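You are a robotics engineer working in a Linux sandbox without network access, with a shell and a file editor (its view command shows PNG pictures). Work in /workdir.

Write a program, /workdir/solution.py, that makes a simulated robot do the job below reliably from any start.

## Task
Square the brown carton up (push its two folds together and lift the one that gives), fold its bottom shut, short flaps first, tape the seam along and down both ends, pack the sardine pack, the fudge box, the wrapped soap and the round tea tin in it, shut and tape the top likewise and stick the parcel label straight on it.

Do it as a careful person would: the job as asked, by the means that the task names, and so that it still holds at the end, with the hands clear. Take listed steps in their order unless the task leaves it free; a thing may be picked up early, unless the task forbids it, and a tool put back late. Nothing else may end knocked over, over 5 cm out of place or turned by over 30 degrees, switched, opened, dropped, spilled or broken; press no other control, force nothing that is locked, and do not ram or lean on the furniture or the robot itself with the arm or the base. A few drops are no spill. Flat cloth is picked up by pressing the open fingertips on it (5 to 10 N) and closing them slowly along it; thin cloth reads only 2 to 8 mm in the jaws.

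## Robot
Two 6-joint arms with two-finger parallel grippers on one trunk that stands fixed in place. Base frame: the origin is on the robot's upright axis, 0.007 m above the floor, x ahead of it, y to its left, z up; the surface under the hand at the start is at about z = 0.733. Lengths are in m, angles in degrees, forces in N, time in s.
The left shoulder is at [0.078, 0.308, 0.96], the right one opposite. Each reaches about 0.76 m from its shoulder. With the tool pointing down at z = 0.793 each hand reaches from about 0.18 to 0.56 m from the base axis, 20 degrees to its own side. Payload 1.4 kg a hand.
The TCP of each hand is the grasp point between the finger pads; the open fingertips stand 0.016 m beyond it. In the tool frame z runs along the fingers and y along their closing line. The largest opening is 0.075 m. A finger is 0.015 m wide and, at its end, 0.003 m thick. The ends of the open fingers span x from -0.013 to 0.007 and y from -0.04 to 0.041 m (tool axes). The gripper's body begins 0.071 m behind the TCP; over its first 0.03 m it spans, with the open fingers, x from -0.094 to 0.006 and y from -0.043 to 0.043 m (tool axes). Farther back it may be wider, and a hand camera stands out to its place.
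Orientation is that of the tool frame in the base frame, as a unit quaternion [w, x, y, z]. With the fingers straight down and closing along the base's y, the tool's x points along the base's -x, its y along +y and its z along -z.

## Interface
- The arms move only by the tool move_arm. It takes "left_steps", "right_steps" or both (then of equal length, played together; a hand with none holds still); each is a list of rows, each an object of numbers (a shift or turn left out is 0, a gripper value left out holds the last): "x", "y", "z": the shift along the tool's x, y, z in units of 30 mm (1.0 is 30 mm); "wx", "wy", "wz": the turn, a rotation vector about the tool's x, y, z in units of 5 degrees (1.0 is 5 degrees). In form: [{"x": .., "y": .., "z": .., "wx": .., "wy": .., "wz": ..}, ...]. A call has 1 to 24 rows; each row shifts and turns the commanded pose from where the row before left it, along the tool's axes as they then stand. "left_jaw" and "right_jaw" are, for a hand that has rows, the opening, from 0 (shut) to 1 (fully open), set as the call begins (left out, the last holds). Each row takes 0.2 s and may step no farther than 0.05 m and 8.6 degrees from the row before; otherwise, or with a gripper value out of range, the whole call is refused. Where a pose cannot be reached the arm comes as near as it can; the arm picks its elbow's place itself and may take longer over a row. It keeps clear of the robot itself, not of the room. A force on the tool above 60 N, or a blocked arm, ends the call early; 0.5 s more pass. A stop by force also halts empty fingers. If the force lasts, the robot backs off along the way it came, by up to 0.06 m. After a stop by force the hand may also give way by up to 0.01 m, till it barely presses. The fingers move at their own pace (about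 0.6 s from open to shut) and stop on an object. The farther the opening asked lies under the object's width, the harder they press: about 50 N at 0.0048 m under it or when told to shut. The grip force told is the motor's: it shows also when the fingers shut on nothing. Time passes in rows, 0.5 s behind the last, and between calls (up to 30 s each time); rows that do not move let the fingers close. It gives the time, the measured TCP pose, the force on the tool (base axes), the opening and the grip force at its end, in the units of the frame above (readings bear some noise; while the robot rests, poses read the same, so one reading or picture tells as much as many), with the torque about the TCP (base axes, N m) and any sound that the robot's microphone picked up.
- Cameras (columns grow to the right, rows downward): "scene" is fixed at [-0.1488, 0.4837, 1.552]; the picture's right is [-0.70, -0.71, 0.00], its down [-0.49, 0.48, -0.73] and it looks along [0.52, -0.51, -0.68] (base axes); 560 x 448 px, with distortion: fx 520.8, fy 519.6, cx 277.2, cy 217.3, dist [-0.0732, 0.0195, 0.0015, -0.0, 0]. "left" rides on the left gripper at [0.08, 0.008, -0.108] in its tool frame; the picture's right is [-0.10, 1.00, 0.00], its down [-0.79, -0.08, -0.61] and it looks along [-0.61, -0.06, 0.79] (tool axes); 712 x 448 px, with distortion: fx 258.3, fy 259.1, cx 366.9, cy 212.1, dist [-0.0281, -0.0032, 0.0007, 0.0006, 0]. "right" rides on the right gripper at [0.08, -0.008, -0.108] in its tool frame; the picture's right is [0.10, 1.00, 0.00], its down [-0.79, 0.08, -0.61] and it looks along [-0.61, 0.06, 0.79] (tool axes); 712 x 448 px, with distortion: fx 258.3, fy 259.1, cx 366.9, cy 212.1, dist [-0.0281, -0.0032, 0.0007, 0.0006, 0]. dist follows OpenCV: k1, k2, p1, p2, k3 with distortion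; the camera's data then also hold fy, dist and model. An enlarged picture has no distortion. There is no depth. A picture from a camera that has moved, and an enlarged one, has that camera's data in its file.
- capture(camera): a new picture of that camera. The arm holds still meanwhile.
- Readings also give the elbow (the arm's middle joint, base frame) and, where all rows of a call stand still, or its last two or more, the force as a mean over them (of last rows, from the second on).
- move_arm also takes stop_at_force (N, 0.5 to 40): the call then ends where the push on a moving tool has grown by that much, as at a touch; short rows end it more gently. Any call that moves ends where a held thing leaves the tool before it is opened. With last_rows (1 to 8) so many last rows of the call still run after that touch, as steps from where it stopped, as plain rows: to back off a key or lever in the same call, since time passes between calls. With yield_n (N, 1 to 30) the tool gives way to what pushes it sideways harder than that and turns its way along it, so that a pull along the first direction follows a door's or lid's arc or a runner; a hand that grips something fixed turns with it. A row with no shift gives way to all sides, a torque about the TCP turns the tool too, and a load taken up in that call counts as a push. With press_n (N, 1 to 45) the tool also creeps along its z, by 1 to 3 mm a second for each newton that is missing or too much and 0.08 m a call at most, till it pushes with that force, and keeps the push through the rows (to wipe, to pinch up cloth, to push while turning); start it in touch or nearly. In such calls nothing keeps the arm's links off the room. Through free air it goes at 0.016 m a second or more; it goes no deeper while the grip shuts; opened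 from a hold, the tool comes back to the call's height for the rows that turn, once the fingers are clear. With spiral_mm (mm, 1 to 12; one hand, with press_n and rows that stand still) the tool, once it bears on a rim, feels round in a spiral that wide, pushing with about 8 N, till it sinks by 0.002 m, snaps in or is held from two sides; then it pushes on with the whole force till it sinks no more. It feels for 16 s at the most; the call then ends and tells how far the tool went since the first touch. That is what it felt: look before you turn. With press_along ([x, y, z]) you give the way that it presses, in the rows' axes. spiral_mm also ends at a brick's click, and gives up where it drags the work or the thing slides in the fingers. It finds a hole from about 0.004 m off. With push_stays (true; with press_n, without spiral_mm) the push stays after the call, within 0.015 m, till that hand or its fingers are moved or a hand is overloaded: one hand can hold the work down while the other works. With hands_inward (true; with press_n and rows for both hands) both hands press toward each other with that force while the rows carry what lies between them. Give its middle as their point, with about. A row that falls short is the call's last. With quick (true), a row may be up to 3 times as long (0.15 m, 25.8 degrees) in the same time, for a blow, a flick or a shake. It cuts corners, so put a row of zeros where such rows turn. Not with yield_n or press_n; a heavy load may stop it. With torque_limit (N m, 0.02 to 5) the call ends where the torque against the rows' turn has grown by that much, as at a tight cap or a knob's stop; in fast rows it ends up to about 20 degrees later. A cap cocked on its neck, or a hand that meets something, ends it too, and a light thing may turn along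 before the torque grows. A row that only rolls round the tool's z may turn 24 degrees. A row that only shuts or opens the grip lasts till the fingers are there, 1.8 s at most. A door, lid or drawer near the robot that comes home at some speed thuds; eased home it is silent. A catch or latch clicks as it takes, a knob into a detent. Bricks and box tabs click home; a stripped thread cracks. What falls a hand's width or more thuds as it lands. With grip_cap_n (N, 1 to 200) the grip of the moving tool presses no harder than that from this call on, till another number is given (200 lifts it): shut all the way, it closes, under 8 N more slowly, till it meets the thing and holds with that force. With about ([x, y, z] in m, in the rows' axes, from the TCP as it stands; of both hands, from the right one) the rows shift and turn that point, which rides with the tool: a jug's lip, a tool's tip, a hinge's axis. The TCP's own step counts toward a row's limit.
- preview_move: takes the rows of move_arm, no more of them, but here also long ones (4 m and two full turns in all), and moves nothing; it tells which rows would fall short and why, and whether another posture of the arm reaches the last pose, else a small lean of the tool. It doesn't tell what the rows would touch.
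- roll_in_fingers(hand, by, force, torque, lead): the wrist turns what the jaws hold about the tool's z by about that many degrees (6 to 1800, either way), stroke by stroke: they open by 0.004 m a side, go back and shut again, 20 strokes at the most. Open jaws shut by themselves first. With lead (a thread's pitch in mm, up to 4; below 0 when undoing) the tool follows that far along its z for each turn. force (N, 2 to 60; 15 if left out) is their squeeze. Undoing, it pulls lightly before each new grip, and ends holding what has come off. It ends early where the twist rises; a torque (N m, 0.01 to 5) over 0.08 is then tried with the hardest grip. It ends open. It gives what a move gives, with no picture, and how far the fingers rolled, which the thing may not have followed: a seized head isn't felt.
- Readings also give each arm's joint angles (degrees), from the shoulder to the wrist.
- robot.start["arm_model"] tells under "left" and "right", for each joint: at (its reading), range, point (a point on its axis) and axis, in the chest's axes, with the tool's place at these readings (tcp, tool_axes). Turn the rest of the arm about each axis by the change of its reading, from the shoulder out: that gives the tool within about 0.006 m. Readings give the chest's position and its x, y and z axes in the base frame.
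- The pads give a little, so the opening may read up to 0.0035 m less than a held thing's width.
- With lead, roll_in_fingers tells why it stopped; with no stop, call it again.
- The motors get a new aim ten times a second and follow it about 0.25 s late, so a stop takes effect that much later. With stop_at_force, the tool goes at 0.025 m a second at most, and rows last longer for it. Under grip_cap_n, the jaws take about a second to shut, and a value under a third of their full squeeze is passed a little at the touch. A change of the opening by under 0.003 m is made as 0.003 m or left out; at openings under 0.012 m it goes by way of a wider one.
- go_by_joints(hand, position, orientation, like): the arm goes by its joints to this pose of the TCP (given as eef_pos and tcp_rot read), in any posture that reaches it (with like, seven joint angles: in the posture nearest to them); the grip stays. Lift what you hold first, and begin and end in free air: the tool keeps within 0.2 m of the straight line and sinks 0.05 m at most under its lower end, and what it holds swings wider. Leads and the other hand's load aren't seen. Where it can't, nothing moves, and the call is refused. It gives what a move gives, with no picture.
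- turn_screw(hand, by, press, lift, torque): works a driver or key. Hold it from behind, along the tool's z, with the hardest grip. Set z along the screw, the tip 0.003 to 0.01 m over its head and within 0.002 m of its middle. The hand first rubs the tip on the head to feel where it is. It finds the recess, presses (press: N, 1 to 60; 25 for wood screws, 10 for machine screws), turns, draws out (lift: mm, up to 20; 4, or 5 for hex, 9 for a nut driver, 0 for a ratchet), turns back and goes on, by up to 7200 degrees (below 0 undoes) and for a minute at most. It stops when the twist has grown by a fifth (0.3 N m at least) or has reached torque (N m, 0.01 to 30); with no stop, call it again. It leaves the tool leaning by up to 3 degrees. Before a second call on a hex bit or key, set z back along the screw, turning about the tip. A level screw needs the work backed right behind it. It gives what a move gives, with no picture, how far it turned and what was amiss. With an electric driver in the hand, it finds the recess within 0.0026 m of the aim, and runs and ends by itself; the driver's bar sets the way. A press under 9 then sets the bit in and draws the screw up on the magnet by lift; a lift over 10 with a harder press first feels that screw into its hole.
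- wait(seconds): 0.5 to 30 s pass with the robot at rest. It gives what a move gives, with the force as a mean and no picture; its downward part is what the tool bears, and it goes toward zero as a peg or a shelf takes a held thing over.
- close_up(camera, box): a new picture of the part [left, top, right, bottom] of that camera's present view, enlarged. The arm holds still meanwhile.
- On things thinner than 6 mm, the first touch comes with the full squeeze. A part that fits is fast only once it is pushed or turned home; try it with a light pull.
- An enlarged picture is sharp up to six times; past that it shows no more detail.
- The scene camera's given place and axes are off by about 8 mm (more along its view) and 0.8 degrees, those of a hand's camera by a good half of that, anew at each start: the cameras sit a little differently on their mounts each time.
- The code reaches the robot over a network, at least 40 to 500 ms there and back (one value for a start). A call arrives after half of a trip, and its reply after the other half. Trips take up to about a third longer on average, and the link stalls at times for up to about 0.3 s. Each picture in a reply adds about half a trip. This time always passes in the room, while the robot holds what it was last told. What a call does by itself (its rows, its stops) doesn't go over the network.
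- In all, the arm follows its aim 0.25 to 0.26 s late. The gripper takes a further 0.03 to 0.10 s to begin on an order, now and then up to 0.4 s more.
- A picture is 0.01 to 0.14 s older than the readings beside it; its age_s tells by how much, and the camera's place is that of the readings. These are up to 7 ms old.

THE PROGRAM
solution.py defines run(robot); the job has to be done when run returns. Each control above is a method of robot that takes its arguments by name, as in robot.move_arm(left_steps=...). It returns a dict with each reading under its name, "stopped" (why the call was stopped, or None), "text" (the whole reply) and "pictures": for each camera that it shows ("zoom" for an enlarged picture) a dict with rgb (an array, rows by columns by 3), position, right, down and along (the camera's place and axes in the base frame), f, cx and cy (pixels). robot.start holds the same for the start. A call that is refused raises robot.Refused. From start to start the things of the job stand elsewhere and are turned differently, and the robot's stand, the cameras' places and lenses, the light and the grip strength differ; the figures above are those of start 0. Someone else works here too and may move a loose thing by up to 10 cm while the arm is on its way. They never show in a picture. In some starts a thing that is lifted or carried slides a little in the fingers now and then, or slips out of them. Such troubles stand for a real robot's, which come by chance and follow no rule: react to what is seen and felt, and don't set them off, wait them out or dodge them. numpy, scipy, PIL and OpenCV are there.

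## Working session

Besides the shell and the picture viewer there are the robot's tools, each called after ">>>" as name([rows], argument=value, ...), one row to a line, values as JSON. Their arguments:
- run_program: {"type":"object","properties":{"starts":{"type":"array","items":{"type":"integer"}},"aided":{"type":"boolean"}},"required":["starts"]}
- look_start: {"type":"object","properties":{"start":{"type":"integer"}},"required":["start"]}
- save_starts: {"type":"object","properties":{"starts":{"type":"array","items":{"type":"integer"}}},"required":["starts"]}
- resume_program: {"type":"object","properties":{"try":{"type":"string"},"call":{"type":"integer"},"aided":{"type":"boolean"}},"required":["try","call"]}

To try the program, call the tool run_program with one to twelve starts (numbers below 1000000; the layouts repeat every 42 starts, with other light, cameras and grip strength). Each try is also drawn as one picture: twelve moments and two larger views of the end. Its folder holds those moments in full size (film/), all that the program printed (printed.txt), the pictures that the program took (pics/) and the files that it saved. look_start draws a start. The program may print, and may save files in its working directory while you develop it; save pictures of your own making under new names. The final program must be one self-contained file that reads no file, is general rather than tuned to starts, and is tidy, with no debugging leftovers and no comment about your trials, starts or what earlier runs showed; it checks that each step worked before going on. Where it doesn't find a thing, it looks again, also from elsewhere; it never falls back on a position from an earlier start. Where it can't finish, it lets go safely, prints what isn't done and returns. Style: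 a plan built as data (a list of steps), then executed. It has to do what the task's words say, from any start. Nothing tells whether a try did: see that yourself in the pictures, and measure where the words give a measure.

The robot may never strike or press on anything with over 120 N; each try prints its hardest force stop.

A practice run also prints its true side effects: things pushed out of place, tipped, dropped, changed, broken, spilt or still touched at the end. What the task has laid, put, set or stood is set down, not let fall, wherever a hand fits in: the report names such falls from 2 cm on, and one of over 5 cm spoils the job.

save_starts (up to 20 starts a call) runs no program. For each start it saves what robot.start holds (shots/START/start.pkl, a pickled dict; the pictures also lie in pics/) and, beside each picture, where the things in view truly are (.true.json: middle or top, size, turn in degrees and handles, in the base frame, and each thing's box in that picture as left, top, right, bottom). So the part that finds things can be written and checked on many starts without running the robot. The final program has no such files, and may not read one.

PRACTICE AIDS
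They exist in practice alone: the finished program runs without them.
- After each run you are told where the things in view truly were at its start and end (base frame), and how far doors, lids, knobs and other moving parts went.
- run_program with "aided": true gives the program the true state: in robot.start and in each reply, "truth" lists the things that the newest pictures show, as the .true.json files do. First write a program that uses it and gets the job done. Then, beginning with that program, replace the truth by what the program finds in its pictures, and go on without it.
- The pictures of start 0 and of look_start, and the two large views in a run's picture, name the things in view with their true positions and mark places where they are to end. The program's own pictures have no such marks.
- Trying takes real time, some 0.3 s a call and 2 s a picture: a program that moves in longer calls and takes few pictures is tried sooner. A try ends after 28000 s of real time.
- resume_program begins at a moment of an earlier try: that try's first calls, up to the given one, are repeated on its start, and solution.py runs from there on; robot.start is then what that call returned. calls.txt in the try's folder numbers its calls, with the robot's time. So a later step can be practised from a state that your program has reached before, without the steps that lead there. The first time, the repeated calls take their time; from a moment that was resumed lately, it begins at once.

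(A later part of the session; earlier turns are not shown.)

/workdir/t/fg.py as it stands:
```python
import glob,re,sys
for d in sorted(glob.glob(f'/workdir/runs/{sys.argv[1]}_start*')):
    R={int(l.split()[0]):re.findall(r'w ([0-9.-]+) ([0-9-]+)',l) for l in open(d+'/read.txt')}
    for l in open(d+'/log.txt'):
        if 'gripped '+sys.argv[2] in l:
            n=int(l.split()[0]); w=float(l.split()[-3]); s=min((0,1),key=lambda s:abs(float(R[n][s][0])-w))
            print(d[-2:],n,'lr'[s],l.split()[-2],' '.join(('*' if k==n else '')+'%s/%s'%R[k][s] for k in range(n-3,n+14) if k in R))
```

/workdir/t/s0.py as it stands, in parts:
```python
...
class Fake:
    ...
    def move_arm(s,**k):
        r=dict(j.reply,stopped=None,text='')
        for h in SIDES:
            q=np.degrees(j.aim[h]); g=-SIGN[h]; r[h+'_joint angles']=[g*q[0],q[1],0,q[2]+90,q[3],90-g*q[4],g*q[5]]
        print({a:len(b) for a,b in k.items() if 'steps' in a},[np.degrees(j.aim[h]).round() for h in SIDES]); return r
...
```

```bash
cd /workdir; for r in $(ls runs | cut -c1-3 | sort -u | awk '$1>=70 && $1<=108'); do g=$(cat runs/${r}_*/log.txt 2>/dev/null | grep -c "gripped fudge"); c=$(cat runs/${r}_*/log.txt 2>/dev/null| grep -c "crack"); [ $g -gt 0 ] && echo -n "$r:$g/$c "; done; echo; grep -B3 crack runs/0[789]*/log.txt runs/10[0-7]*/log.txt | cut -c1-150 | head -30; python3 t/fg.py 108 fudge | cut -c1-200
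```

```text
075:5/0 078:1/0 079:1/0 084:7/1 108:18/2 
runs/084_start3/log.txt-732    pack fudge box 0.623
runs/084_start3/log.txt-732    pick fudge box ((r 0.6))
runs/084_start3/log.txt-737   seen fudge box 0.84/0.84 63 [451 24 15] 135 ERR [1 1 -1] 0.2 [-0.04]
runs/084_start3/log.txt:742   HEARD (crack)
20 739 r 49 74.9/0 74.9/0 49.8/5 *49.8/6 49.8/6 49.8/6 49.8/6 49.8/6 49.8/6 49.8/6 49.8/6 49.8/6 60.8/0 60.8/0
20 768 r 49 73.0/0 73.0/0 49.8/7 *49.8/6 49.8/7 49.8/7 49.8/8 49.8/6
21 66 l 44 68.0/0 68.0/0 44.0/6 *44.0/6 44.0/6 44.0/6 44.0/6 44.0/6 44.0/6 44.0/6 44.0/6 55.1/0 55.1/0
21 861 r 44 68.0/0 68.0/0 44.0/6 *44.0/5 44.0/6 44.0/6 44.0/6 44.0/6 44.0/6 44.0/6 44.0/5 55.1/0 55.1/0
21 886 r 44 68.0/0 68.0/0 44.0/6 *44.0/6 44.0/6 44.0/6 44.0/6 44.0/6 44.0/6
23 126 l 50 73.2/0 73.2/0 49.7/7 *49.7/6 49.7/7 49.7/7 49.7/7 49.7/7 49.7/7 49.7/7 49.7/7 60.7/0 60.7/0
23 1152 r 50 74.9/0 74.9/0 49.7/8 *49.7/8 49.7/8 49.7/8 49.7/7 49.7/8 49.7/8 49.7/7 49.7/8 60.7/0 60.7/0
23 1181 r 50 74.6/0 74.6/0 50.4/4 *50.4/4 43.4/16 42.7/7 42.7/7 42.7/7
23 1254 r 45 69.8/0 69.8/0 43.0/6 *43.0/6 43.0/6 43.0/6 43.0/6 43.0/6
24 58 r 45 69.1/0 69.1/0 45.4/8 *45.4/8 45.4/8 45.4/8 45.4/7 45.4/8 45.4/8 45.4/8 45.4/7 56.2/0 56.2/0
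25 58 l 46 70.0/0 70.0/0 46.4/7 *46.4/7 46.4/7 46.4/7 46.4/7 46.4/7 46.4/7 46.4/8 46.4/7 57.4/0 57.4/0
26 59 r 48 72.0/0 72.0/0 49.2/8 *49.2/8 49.2/7 49.2/7 49.2/7 49.2/7 49.2/7 49.2/7 49.2/7 49.2/7 60.2/0 60.2/0
26 876 r 48 74.6/0 74.6/0 49.2/8 *49.2/7 49.2/8 49.2/8 49.2/8 49.2/8
27 78 l 44 68.0/0 68.0/0 44.6/10 *44.6/9 44.6/9 44.6/9 44.6/9 44.6/10 44.6/10 44.6/9 44.6/9 55.4/0 55.4/0
28 699 r 45 68.6/0 68.6/0 43.7/8 *43.7/7 43.7/8 43.7/7 43.7/8 43.7/7
29 816 r 47 71.1/0 71.1/0 47.3/7 *47.3/7 47.3/7 47.3/8 47.3/6 47.3/7
30 58 l 46 71.0/0 71.0/0 47.0/6 *47.0/5 47.0/6 47.0/5 47.0/5 47.0/5 47.0/5 47.0/5 47.0/6 58.0/0 58.0/0
30 772 r 47 70.6/0 46.2/20 43.3/8 *43.3/8 43.3/8 43.3/8 43.3/7 43.3/7grep: runs/10[0-7]*/log.txt: No such file or directory
```

```bash
cd /workdir; cat > solution.py <<'F'
import os
def run(robot):
    f=open('log.txt','a'); s=[1]
    def st(r): return '%.1f/%.0f%s'%(1000*r['left_grip_width'],r['left_gripper_force'],'!CRACK' if 'crack' in r['text'] else '')
    def jaw(w,n=3,**k): return robot.move_arm(left_steps=[{'x':0}]*n,left_jaw=min(1,w/75),**k)
    for cap in (2,1,3):
        o=[]
        for n in range(25):
            jaw(60+.37*n,5,grip_cap_n=cap); r=jaw(0,16); o.append(st(r))
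            if n%3==0: o[-1]+='^'+st(robot.move_arm(left_steps=[{'z':-.3}]*4))+'v'+st(robot.move_arm(left_steps=[{'z':.2}]*6))
            if 'CRACK' in o[-1]: break
        print('PROBE cap',cap,' '.join(o),file=f,flush=True)
        if 'CRACK' in o[-1]: break
F
```

```text
(no output)
```

>>> resume_program(try="111_start23", call=52)

```text
start 23: the program ran to its end; ended at 131 s after 4 calls; force stops 0; side effects: gift fudge broken; gift fudge is still touched; picture: runs/116_start23/film.png
truly, at the start (base frame, m): brown carton middle [0.451, -0.136, 0.744], turned -78.0 degrees; sardine pack middle [0.267, 0.203, 0.755], turned -6.0 degrees; brown carton inside top [0.407, -0.145, 0.831], turned -78.0 degrees; fudge box middle [0.345, 0.028, 0.761], turned -104.0 degrees; wrapped soap middle [0.395, 0.211, 0.755], turned -160.0 degrees; round tea tin middle [0.457, 0.034, 0.762], turned 175.0 degrees; parcel label middle [0.518, 0.145, 0.817], turned -78.0 degrees; brown carton left bottom flap middle [0.355, -0.12, 0.751], turned to 0.0 degrees (shut 90.0, open 0.0); brown carton front bottom flap middle [0.359, -0.156, 0.744], turned to 0.0 degrees (shut 90.0, open 0.0); brown carton left wall middle [0.443, -0.102, 0.751], turned to 2.0 degrees (shut 90.0, open 0.0); brown carton back bottom flap middle [0.395, -0.322, 0.754], turned to 0.0 degrees (shut 90.0, open 0.0); brown carton back wall middle [0.486, -0.302, 0.754], turned to 178.0 degrees (shut 90.0, open 0.0); brown carton right bottom flap middle [0.406, -0.355, 0.747], turned to -0.0 degrees (shut 90.0, open 0.0); brown carton left top flap middle [0.531, -0.083, 0.751], turned to 0.0 degrees (shut 90.0, open 0.0); brown carton front top flap middle [0.542, -0.116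, 0.744], turned to 0.0 degrees (shut 90.0, open 0.0); label feeder middle [0.543, 0.15, 0.78], turned -78.0 degrees
truly, at the end (base frame, m): brown carton middle [0.451, -0.136, 0.744], turned -78.0 degrees; sardine pack middle [0.267, 0.203, 0.755], turned -6.0 degrees; brown carton inside top [0.407, -0.145, 0.831], turned -78.0 degrees; fudge box middle [0.342, 0.03, 0.761], turned -104.0 degrees; wrapped soap middle [0.395, 0.211, 0.755], turned -160.0 degrees; round tea tin middle [0.457, 0.034, 0.762], turned 175.0 degrees; parcel label middle [0.518, 0.145, 0.817], turned -78.0 degrees; brown carton left bottom flap middle [0.355, -0.12, 0.751], turned to 0.0 degrees (shut 90.0, open 0.0); brown carton left wall middle [0.443, -0.102, 0.751], turned to 2.0 degrees (shut 90.0, open 0.0); brown carton front bottom flap middle [0.359, -0.156, 0.744], turned to 0.0 degrees (shut 90.0, open 0.0); brown carton left top flap middle [0.531, -0.083, 0.751], turned to 0.0 degrees (shut 90.0, open 0.0); label feeder middle [0.543, 0.15, 0.78], turned -78.0 degrees; brown carton right bottom flap middle [0.406, -0.355, 0.747], turned to -0.0 degrees (shut 90.0, open 0.0); brown carton back bottom flap middle [0.395, -0.322, 0.754], turned to 0.0 degrees (shut 90.0, open 0.0); brown carton front top flap middle [0.542, -0.116, 0.744], turned to 0.0 degrees (shut 90.0, open 0.0); brown carton right wall middle [0.494, -0.336, 0.747], turned to 2.0 degrees (shut 90.0, open 0.0)
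truly, parts that move: brown carton left bottom flap turns from 90 (shut) to 0 (open) degrees: 0 at the start, 0 to 0 on the way, 0 at the end; brown carton front bottom flap turns from 90 (shut) to 0 (open) degrees: 0 at the start, 0 to 0 on the way, 0 at the end; brown carton left wall turns from 90 (shut) to 0 (open) degrees: 2 at the start, 2 to 2 on the way, 2 at the end; brown carton back bottom flap turns from 90 (shut) to 0 (open) degrees: 0 at the start, 0 to 0 on the way, 0 at the end; brown carton back wall turns from 90 (shut) to 0 (open) degrees: 178 at the start, 178 to 178 on the way, 178 at the end; brown carton right bottom flap turns from 90 (shut) to 0 (open) degrees: -0 at the start, -0 to -0 on the way, -0 at the end; brown carton left top flap turns from 90 (shut) to 0 (open) degrees: 0 at the start, 0 to 0 on the way, 0 at the end; brown carton front top flap turns from 90 (shut) to 0 (open) degrees: 0 at the start, 0 to 0 on the way, 0 at the end
```

>>> resume_program(try="111_start30", call=54)

```text
start 30: the program ran to its end; ended at 145 s after 6 calls; force stops 0; side effects: gift fudge broken; gift fudge is still touched; picture: runs/117_start30/film.png
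truly, at the start (base frame, m): brown carton middle [0.431, -0.29, 0.74], turned -65.0 degrees; sardine pack middle [0.324, 0.159, 0.751], turned -149.0 degrees; brown carton inside top [0.391, -0.309, 0.826], turned -65.0 degrees; fudge box middle [0.336, 0.007, 0.756], turned 173.0 degrees; wrapped soap middle [0.293, -0.071, 0.751], turned 92.0 degrees; round tea tin middle [0.487, -0.075, 0.759], turned -37.0 degrees; parcel label middle [0.573, 0.041, 0.813], turned -87.0 degrees; brown carton left bottom flap middle [0.335, -0.296, 0.747], turned to 0.0 degrees (shut 90.0, open 0.0); brown carton front bottom flap middle [0.346, -0.33, 0.74], turned to 0.0 degrees (shut 90.0, open 0.0); brown carton left wall middle [0.416, -0.258, 0.747], turned to 2.0 degrees (shut 90.0, open 0.0); brown carton back bottom flap middle [0.419, -0.483, 0.749], turned to 0.0 degrees (shut 90.0, open 0.0); brown carton left top flap middle [0.498, -0.22, 0.747], turned to 0.0 degrees (shut 90.0, open 0.0); brown carton front top flap middle [0.516, -0.25, 0.74], turned to 0.0 degrees (shut 90.0, open 0.0); brown carton back wall middle [0.504, -0.443, 0.749], turned to 178.0 degrees (shut 90.0, open 0.0); brown carton right bottom flap middle [0.437, -0.514, 0.743], turned to -0.0 degrees (shut 90.0, open 0.0); brown carton back top flap middle [0.589, -0.403, 0.749], turned to 0.0 degrees (shut 90.0, open 0.0)
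truly, at the end (base frame, m): brown carton middle [0.431, -0.29, 0.74], turned -65.0 degrees; sardine pack middle [0.324, 0.159, 0.751], turned -149.0 degrees; brown carton inside top [0.391, -0.309, 0.826], turned -65.0 degrees; fudge box middle [0.394, 0.014, 0.756], turned 173.0 degrees; wrapped soap middle [0.293, -0.071, 0.751], turned 92.0 degrees; round tea tin middle [0.487, -0.075, 0.759], turned -37.0 degrees; parcel label middle [0.573, 0.041, 0.813], turned -87.0 degrees; label feeder middle [0.599, 0.042, 0.775], turned -87.0 degrees; brown carton left top flap middle [0.498, -0.22, 0.747], turned to 0.0 degrees (shut 90.0, open 0.0); brown carton left wall middle [0.416, -0.258, 0.747], turned to 2.0 degrees (shut 90.0, open 0.0); brown carton front bottom flap middle [0.346, -0.33, 0.74], turned to 0.0 degrees (shut 90.0, open 0.0); brown carton left bottom flap middle [0.335, -0.296, 0.747], turned to 0.0 degrees (shut 90.0, open 0.0); brown carton front top flap middle [0.516, -0.25, 0.74], turned to 0.0 degrees (shut 90.0, open 0.0); brown carton back bottom flap middle [0.419, -0.483, 0.749], turned to 0.0 degrees (shut 90.0, open 0.0); brown carton right bottom flap middle [0.437, -0.514, 0.743], turned to -0.0 degrees (shut 90.0, open 0.0); brown carton back wall middle [0.504, -0.443, 0.749], turned to 178.0 degrees (shut 90.0, open 0.0)
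truly, parts that move: brown carton left bottom flap turns from 90 (shut) to 0 (open) degrees: 0 at the start, 0 to 0 on the way, 0 at the end; brown carton front bottom flap turns from 90 (shut) to 0 (open) degrees: 0 at the start, 0 to 0 on the way, 0 at the end; brown carton left wall turns from 90 (shut) to 0 (open) degrees: 2 at the start, 2 to 2 on the way, 2 at the end; brown carton back bottom flap turns from 90 (shut) to 0 (open) degrees: 0 at the start, 0 to 0 on the way, 0 at the end; brown carton left top flap turns from 90 (shut) to 0 (open) degrees: 0 at the start, 0 to 0 on the way, 0 at the end; brown carton front top flap turns from 90 (shut) to 0 (open) degrees: 0 at the start, 0 to 0 on the way, 0 at the end; brown carton back wall turns from 90 (shut) to 0 (open) degrees: 178 at the start, 178 to 178 on the way, 178 at the end; brown carton right bottom flap turns from 90 (shut) to 0 (open) degrees: -0 at the start, -0 to -0 on the way, -0 at the end
```

```bash
cd /workdir; grep PROBE runs/11[67]_start*/log.txt
```

```text
runs/116_start23/log.txt:PROBE cap 2 43.2/6!CRACK^43.2/6v43.2/6
runs/117_start30/log.txt:PROBE cap 2 47.0/5^46.8/5v46.8/5 43.9/6!CRACK
```

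```bash
cd /workdir; sed -i 's/for cap in (2,1,3)/for cap in (8.5,10,7,5)/' solution.py
```

```text
(no output)
```

>>> resume_program(try="111_start23", call=52)

```text
start 23: the program ran to its end; ended at 477 s after 124 calls; force stops 0; side effects: gift fudge broken; gift fudge is still touched; picture: runs/118_start23/film.png
truly, at the start (base frame, m): brown carton middle [0.451, -0.136, 0.744], turned -78.0 degrees; sardine pack middle [0.267, 0.203, 0.755], turned -6.0 degrees; brown carton inside top [0.407, -0.145, 0.831], turned -78.0 degrees; fudge box middle [0.345, 0.028, 0.761], turned -104.0 degrees; wrapped soap middle [0.395, 0.211, 0.755], turned -160.0 degrees; round tea tin middle [0.457, 0.034, 0.762], turned 175.0 degrees; parcel label middle [0.518, 0.145, 0.817], turned -78.0 degrees; brown carton left bottom flap middle [0.355, -0.12, 0.751], turned to 0.0 degrees (shut 90.0, open 0.0); brown carton front bottom flap middle [0.359, -0.156, 0.744], turned to 0.0 degrees (shut 90.0, open 0.0); brown carton left wall middle [0.443, -0.102, 0.751], turned to 2.0 degrees (shut 90.0, open 0.0); brown carton back bottom flap middle [0.395, -0.322, 0.754], turned to 0.0 degrees (shut 90.0, open 0.0); brown carton back wall middle [0.486, -0.302, 0.754], turned to 178.0 degrees (shut 90.0, open 0.0); brown carton right bottom flap middle [0.406, -0.355, 0.747], turned to -0.0 degrees (shut 90.0, open 0.0); brown carton left top flap middle [0.531, -0.083, 0.751], turned to 0.0 degrees (shut 90.0, open 0.0); brown carton front top flap middle [0.542, -0.116, 0.744], turned to 0.0 degrees (shut 90.0, open 0.0); label feeder middle [0.543, 0.15, 0.78], turned -78.0 degrees
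truly, at the end (base frame, m): brown carton middle [0.451, -0.136, 0.744], turned -78.0 degrees; sardine pack middle [0.267, 0.203, 0.755], turned -6.0 degrees; brown carton inside top [0.407, -0.145, 0.831], turned -78.0 degrees; fudge box middle [0.345, 0.036, 0.761], turned -104.0 degrees; wrapped soap middle [0.395, 0.211, 0.755], turned -160.0 degrees; round tea tin middle [0.457, 0.034, 0.762], turned 175.0 degrees; parcel label middle [0.518, 0.145, 0.817], turned -78.0 degrees; brown carton left bottom flap middle [0.355, -0.12, 0.751], turned to 0.0 degrees (shut 90.0, open 0.0); brown carton left wall middle [0.443, -0.102, 0.751], turned to 2.0 degrees (shut 90.0, open 0.0); brown carton front bottom flap middle [0.359, -0.156, 0.744], turned to 0.0 degrees (shut 90.0, open 0.0); brown carton left top flap middle [0.531, -0.083, 0.751], turned to 0.0 degrees (shut 90.0, open 0.0); label feeder middle [0.543, 0.15, 0.78], turned -78.0 degrees; brown carton right bottom flap middle [0.406, -0.355, 0.747], turned to -0.0 degrees (shut 90.0, open 0.0); brown carton back bottom flap middle [0.395, -0.322, 0.754], turned to 0.0 degrees (shut 90.0, open 0.0); brown carton front top flap middle [0.542, -0.116, 0.744], turned to 0.0 degrees (shut 90.0, open 0.0); brown carton right wall middle [0.494, -0.336, 0.747], turned to 2.0 degrees (shut 90.0, open 0.0)
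truly, parts that move: brown carton left bottom flap turns from 90 (shut) to 0 (open) degrees: 0 at the start, 0 to 0 on the way, 0 at the end; brown carton front bottom flap turns from 90 (shut) to 0 (open) degrees: 0 at the start, 0 to 0 on the way, 0 at the end; brown carton left wall turns from 90 (shut) to 0 (open) degrees: 2 at the start, 2 to 2 on the way, 2 at the end; brown carton back bottom flap turns from 90 (shut) to 0 (open) degrees: 0 at the start, 0 to 0 on the way, 0 at the end; brown carton back wall turns from 90 (shut) to 0 (open) degrees: 178 at the start, 178 to 178 on the way, 178 at the end; brown carton right bottom flap turns from 90 (shut) to 0 (open) degrees: -0 at the start, -0 to -0 on the way, -0 at the end; brown carton left top flap turns from 90 (shut) to 0 (open) degrees: 0 at the start, 0 to 0 on the way, 0 at the end; brown carton front top flap turns from 90 (shut) to 0 (open) degrees: 0 at the start, 0 to 0 on the way, 0 at the end
```

>>> resume_program(try="111_start30", call=54)

```text
start 30: the program ran to its end; ended at 1158 s after 272 calls; force stops 0; side effects: none; picture: runs/119_start30/film.png
truly, at the start (base frame, m): brown carton middle [0.431, -0.29, 0.74], turned -65.0 degrees; sardine pack middle [0.324, 0.159, 0.751], turned -149.0 degrees; brown carton inside top [0.391, -0.309, 0.826], turned -65.0 degrees; fudge box middle [0.336, 0.007, 0.756], turned 173.0 degrees; wrapped soap middle [0.293, -0.071, 0.751], turned 92.0 degrees; round tea tin middle [0.487, -0.075, 0.759], turned -37.0 degrees; parcel label middle [0.573, 0.041, 0.813], turned -87.0 degrees; brown carton left bottom flap middle [0.335, -0.296, 0.747], turned to 0.0 degrees (shut 90.0, open 0.0); brown carton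 front bottom flap middle [0.346, -0.33, 0.74], turned to 0.0 degrees (shut 90.0, open 0.0); brown carton left wall middle [0.416, -0.258, 0.747], turned to 2.0 degrees (shut 90.0, open 0.0); brown carton back bottom flap middle [0.419, -0.483, 0.749], turned to 0.0 degrees (shut 90.0, open 0.0); brown carton left top flap middle [0.498, -0.22, 0.747], turned to 0.0 degrees (shut 90.0, open 0.0); brown carton front top flap middle [0.516, -0.25, 0.74], turned to 0.0 degrees (shut 90.0, open 0.0); brown carton back wall middle [0.504, -0.443, 0.749], turned to 178.0 degrees (shut 90.0, open 0.0); brown carton right bottom flap middle [0.437, -0.514, 0.743], turned to -0.0 degrees (shut 90.0, open 0.0); brown carton back top flap middle [0.589, -0.403, 0.749], turned to 0.0 degrees (shut 90.0, open 0.0)
truly, at the end (base frame, m): brown carton middle [0.431, -0.29, 0.74], turned -65.0 degrees; sardine pack middle [0.324, 0.159, 0.751], turned -149.0 degrees; brown carton inside top [0.391, -0.309, 0.826], turned -65.0 degrees; fudge box middle [0.335, 0.038, 0.756], turned 173.0 degrees; wrapped soap middle [0.293, -0.071, 0.751], turned 92.0 degrees; round tea tin middle [0.487, -0.075, 0.759], turned -37.0 degrees; parcel label middle [0.573, 0.041, 0.813], turned -87.0 degrees; label feeder middle [0.599, 0.042, 0.775], turned -87.0 degrees; brown carton left top flap middle [0.498, -0.22, 0.747], turned to 0.0 degrees (shut 90.0, open 0.0); brown carton front bottom flap middle [0.346, -0.33, 0.74], turned to 0.0 degrees (shut 90.0, open 0.0); brown carton left wall middle [0.416, -0.258, 0.747], turned to 2.0 degrees (shut 90.0, open 0.0); brown carton left bottom flap middle [0.335, -0.296, 0.747], turned to 0.0 degrees (shut 90.0, open 0.0); brown carton front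 top flap middle [0.516, -0.25, 0.74], turned to 0.0 degrees (shut 90.0, open 0.0); brown carton back bottom flap middle [0.419, -0.483, 0.749], turned to 0.0 degrees (shut 90.0, open 0.0); brown carton right bottom flap middle [0.437, -0.514, 0.743], turned to -0.0 degrees (shut 90.0, open 0.0); brown carton back wall middle [0.504, -0.443, 0.749], turned to 178.0 degrees (shut 90.0, open 0.0)
truly, parts that move: brown carton left bottom flap turns from 90 (shut) to 0 (open) degrees: 0 at the start, 0 to 0 on the way, 0 at the end; brown carton front bottom flap turns from 90 (shut) to 0 (open) degrees: 0 at the start, 0 to 0 on the way, 0 at the end; brown carton left wall turns from 90 (shut) to 0 (open) degrees: 2 at the start, 2 to 2 on the way, 2 at the end; brown carton back bottom flap turns from 90 (shut) to 0 (open) degrees: 0 at the start, 0 to 0 on the way, 0 at the end; brown carton left top flap turns from 90 (shut) to 0 (open) degrees: 0 at the start, 0 to 0 on the way, 0 at the end; brown carton front top flap turns from 90 (shut) to 0 (open) degrees: 0 at the start, 0 to 0 on the way, 0 at the end; brown carton back wall turns from 90 (shut) to 0 (open) degrees: 178 at the start, 178 to 178 on the way, 178 at the end; brown carton right bottom flap turns from 90 (shut) to 0 (open) degrees: -0 at the start, -0 to -0 on the way, -0 at the end
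```

```bash
cd /workdir; grep PROBE runs/11[89]_start*/log.txt
```

```text
runs/118_start23/log.txt:PROBE cap 8.5 49.7/7^49.7/7v49.7/8 49.9/6 49.9/6 49.7/7^49.7/7v49.7/8 49.9/6 49.4/9 49.7/8^49.7/8v49.7/8 49.7/8 49.7/8 49.9/6^49.9/6v49.9/6 49.7/7 49.9/6 49.4/9^49.4/9v49.4/10 49.9/6 49.4/9 49.7/8^49.7/8v49.7/8 49.7/8 49.7/8 49.7/8^49.7/8v49.7/7 49.9/6 49.9/6 49.9/6^49.9/6v49.9/6 49.4/10 49.7/8 49.7/8^49.7/8v49.7/8
runs/118_start23/log.txt:PROBE cap 10 49.7/8^49.7/8v49.7/7 49.9/6 49.7/7 49.9/6^49.9/6v49.9/6 49.4/9 49.4/9 49.7/8^49.7/8v49.7/8 49.7/8 49.7/8 49.9/6^49.9/6v49.9/6 48.7/10 48.5/10 48.5/8^48.5/8v48.5/8 48.5/9 48.7/8 49.0/6^47.3/10v47.3/10 47.5/9 47.3/10 47.0/12^47.0/10v47.0/12 47.5/7 46.6/8!CRACK
runs/119_start30/log.txt:PROBE cap 8.5 46.6/8^46.6/8v46.6/8 46.6/8 46.8/6 46.6/8^46.6/8v46.6/8 46.4/10 46.4/11 46.6/10^46.6/9v46.6/9 46.6/9 46.6/9 46.8/8^46.8/8v46.8/8 46.8/8 47.3/7 47.3/6^47.0/6v47.0/6 46.6/10 47.3/6 46.6/10^46.6/10v46.6/10 46.6/10 47.0/8 47.0/8^47.0/7v47.0/7 46.8/8 46.4/11 47.3/6^47.0/5v45.4/12 46.4/9 46.4/10 46.4/10^46.0/9v45.8/8
runs/119_start30/log.txt:PROBE cap 10 46.4/8^46.2/7v46.2/6 46.6/8 46.6/7 46.6/6^45.1/10v45.1/10 45.4/10 45.4/9 45.6/8^45.4/7v45.4/6 0.0/11 0.0/7 0.0/5^0.0/5v0.0/5 0.0/42 0.0/0 0.0/0^0.0/0v0.0/0 0.0/1 0.0/36 0.0/20^0.0/18v0.0/18 0.0/0 0.0/24 0.0/29^0.0/29v0.0/29 0.0/24 0.0/28 0.0/14^0.0/14v0.0/14 0.0/5 0.2/0 0.0/3^0.0/2v0.0/3
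runs/119_start30/log.txt:PROBE cap 7 0.0/6^0.0/6v0.0/6 0.0/43 0.0/42 0.0/42^0.0/42v0.0/42 0.2/0 0.0/17 0.0/12^0.0/12v0.0/12 0.0/12 0.0/0 0.0/10^0.0/11v0.0/11 0.0/16 0.0/2 0.0/0^0.0/0v0.0/0 0.0/34 0.2/0 0.0/10^0.0/10v0.0/11 0.0/11 0.0/0 0.8/0^0.8/0v0.8/0 0.0/36 0.0/14 0.0/10^0.0/10v0.0/10 0.0/42 0.0/32 0.0/0^0.0/0v0.0/0
runs/119_start30/log.txt:PROBE cap 5 0.0/1^0.0/2v0.0/2 0.0/24 0.0/0 0.0/27^0.0/27v0.0/27 0.0/0 0.0/32 0.0/0^0.0/0v0.0/0 0.0/36 0.0/0 0.0/0^0.0/0v0.0/0 0.0/0 0.0/0 0.0/32^0.0/31v0.0/31 0.0/18 0.0/0 0.0/22^0.0/22v0.0/22 0.0/1 0.0/6 0.0/0^0.0/0v0.0/0 0.0/39 0.0/41 0.0/42^0.0/42v0.0/43 0.0/30 0.0/15 0.0/2^0.0/2v0.0/2
```

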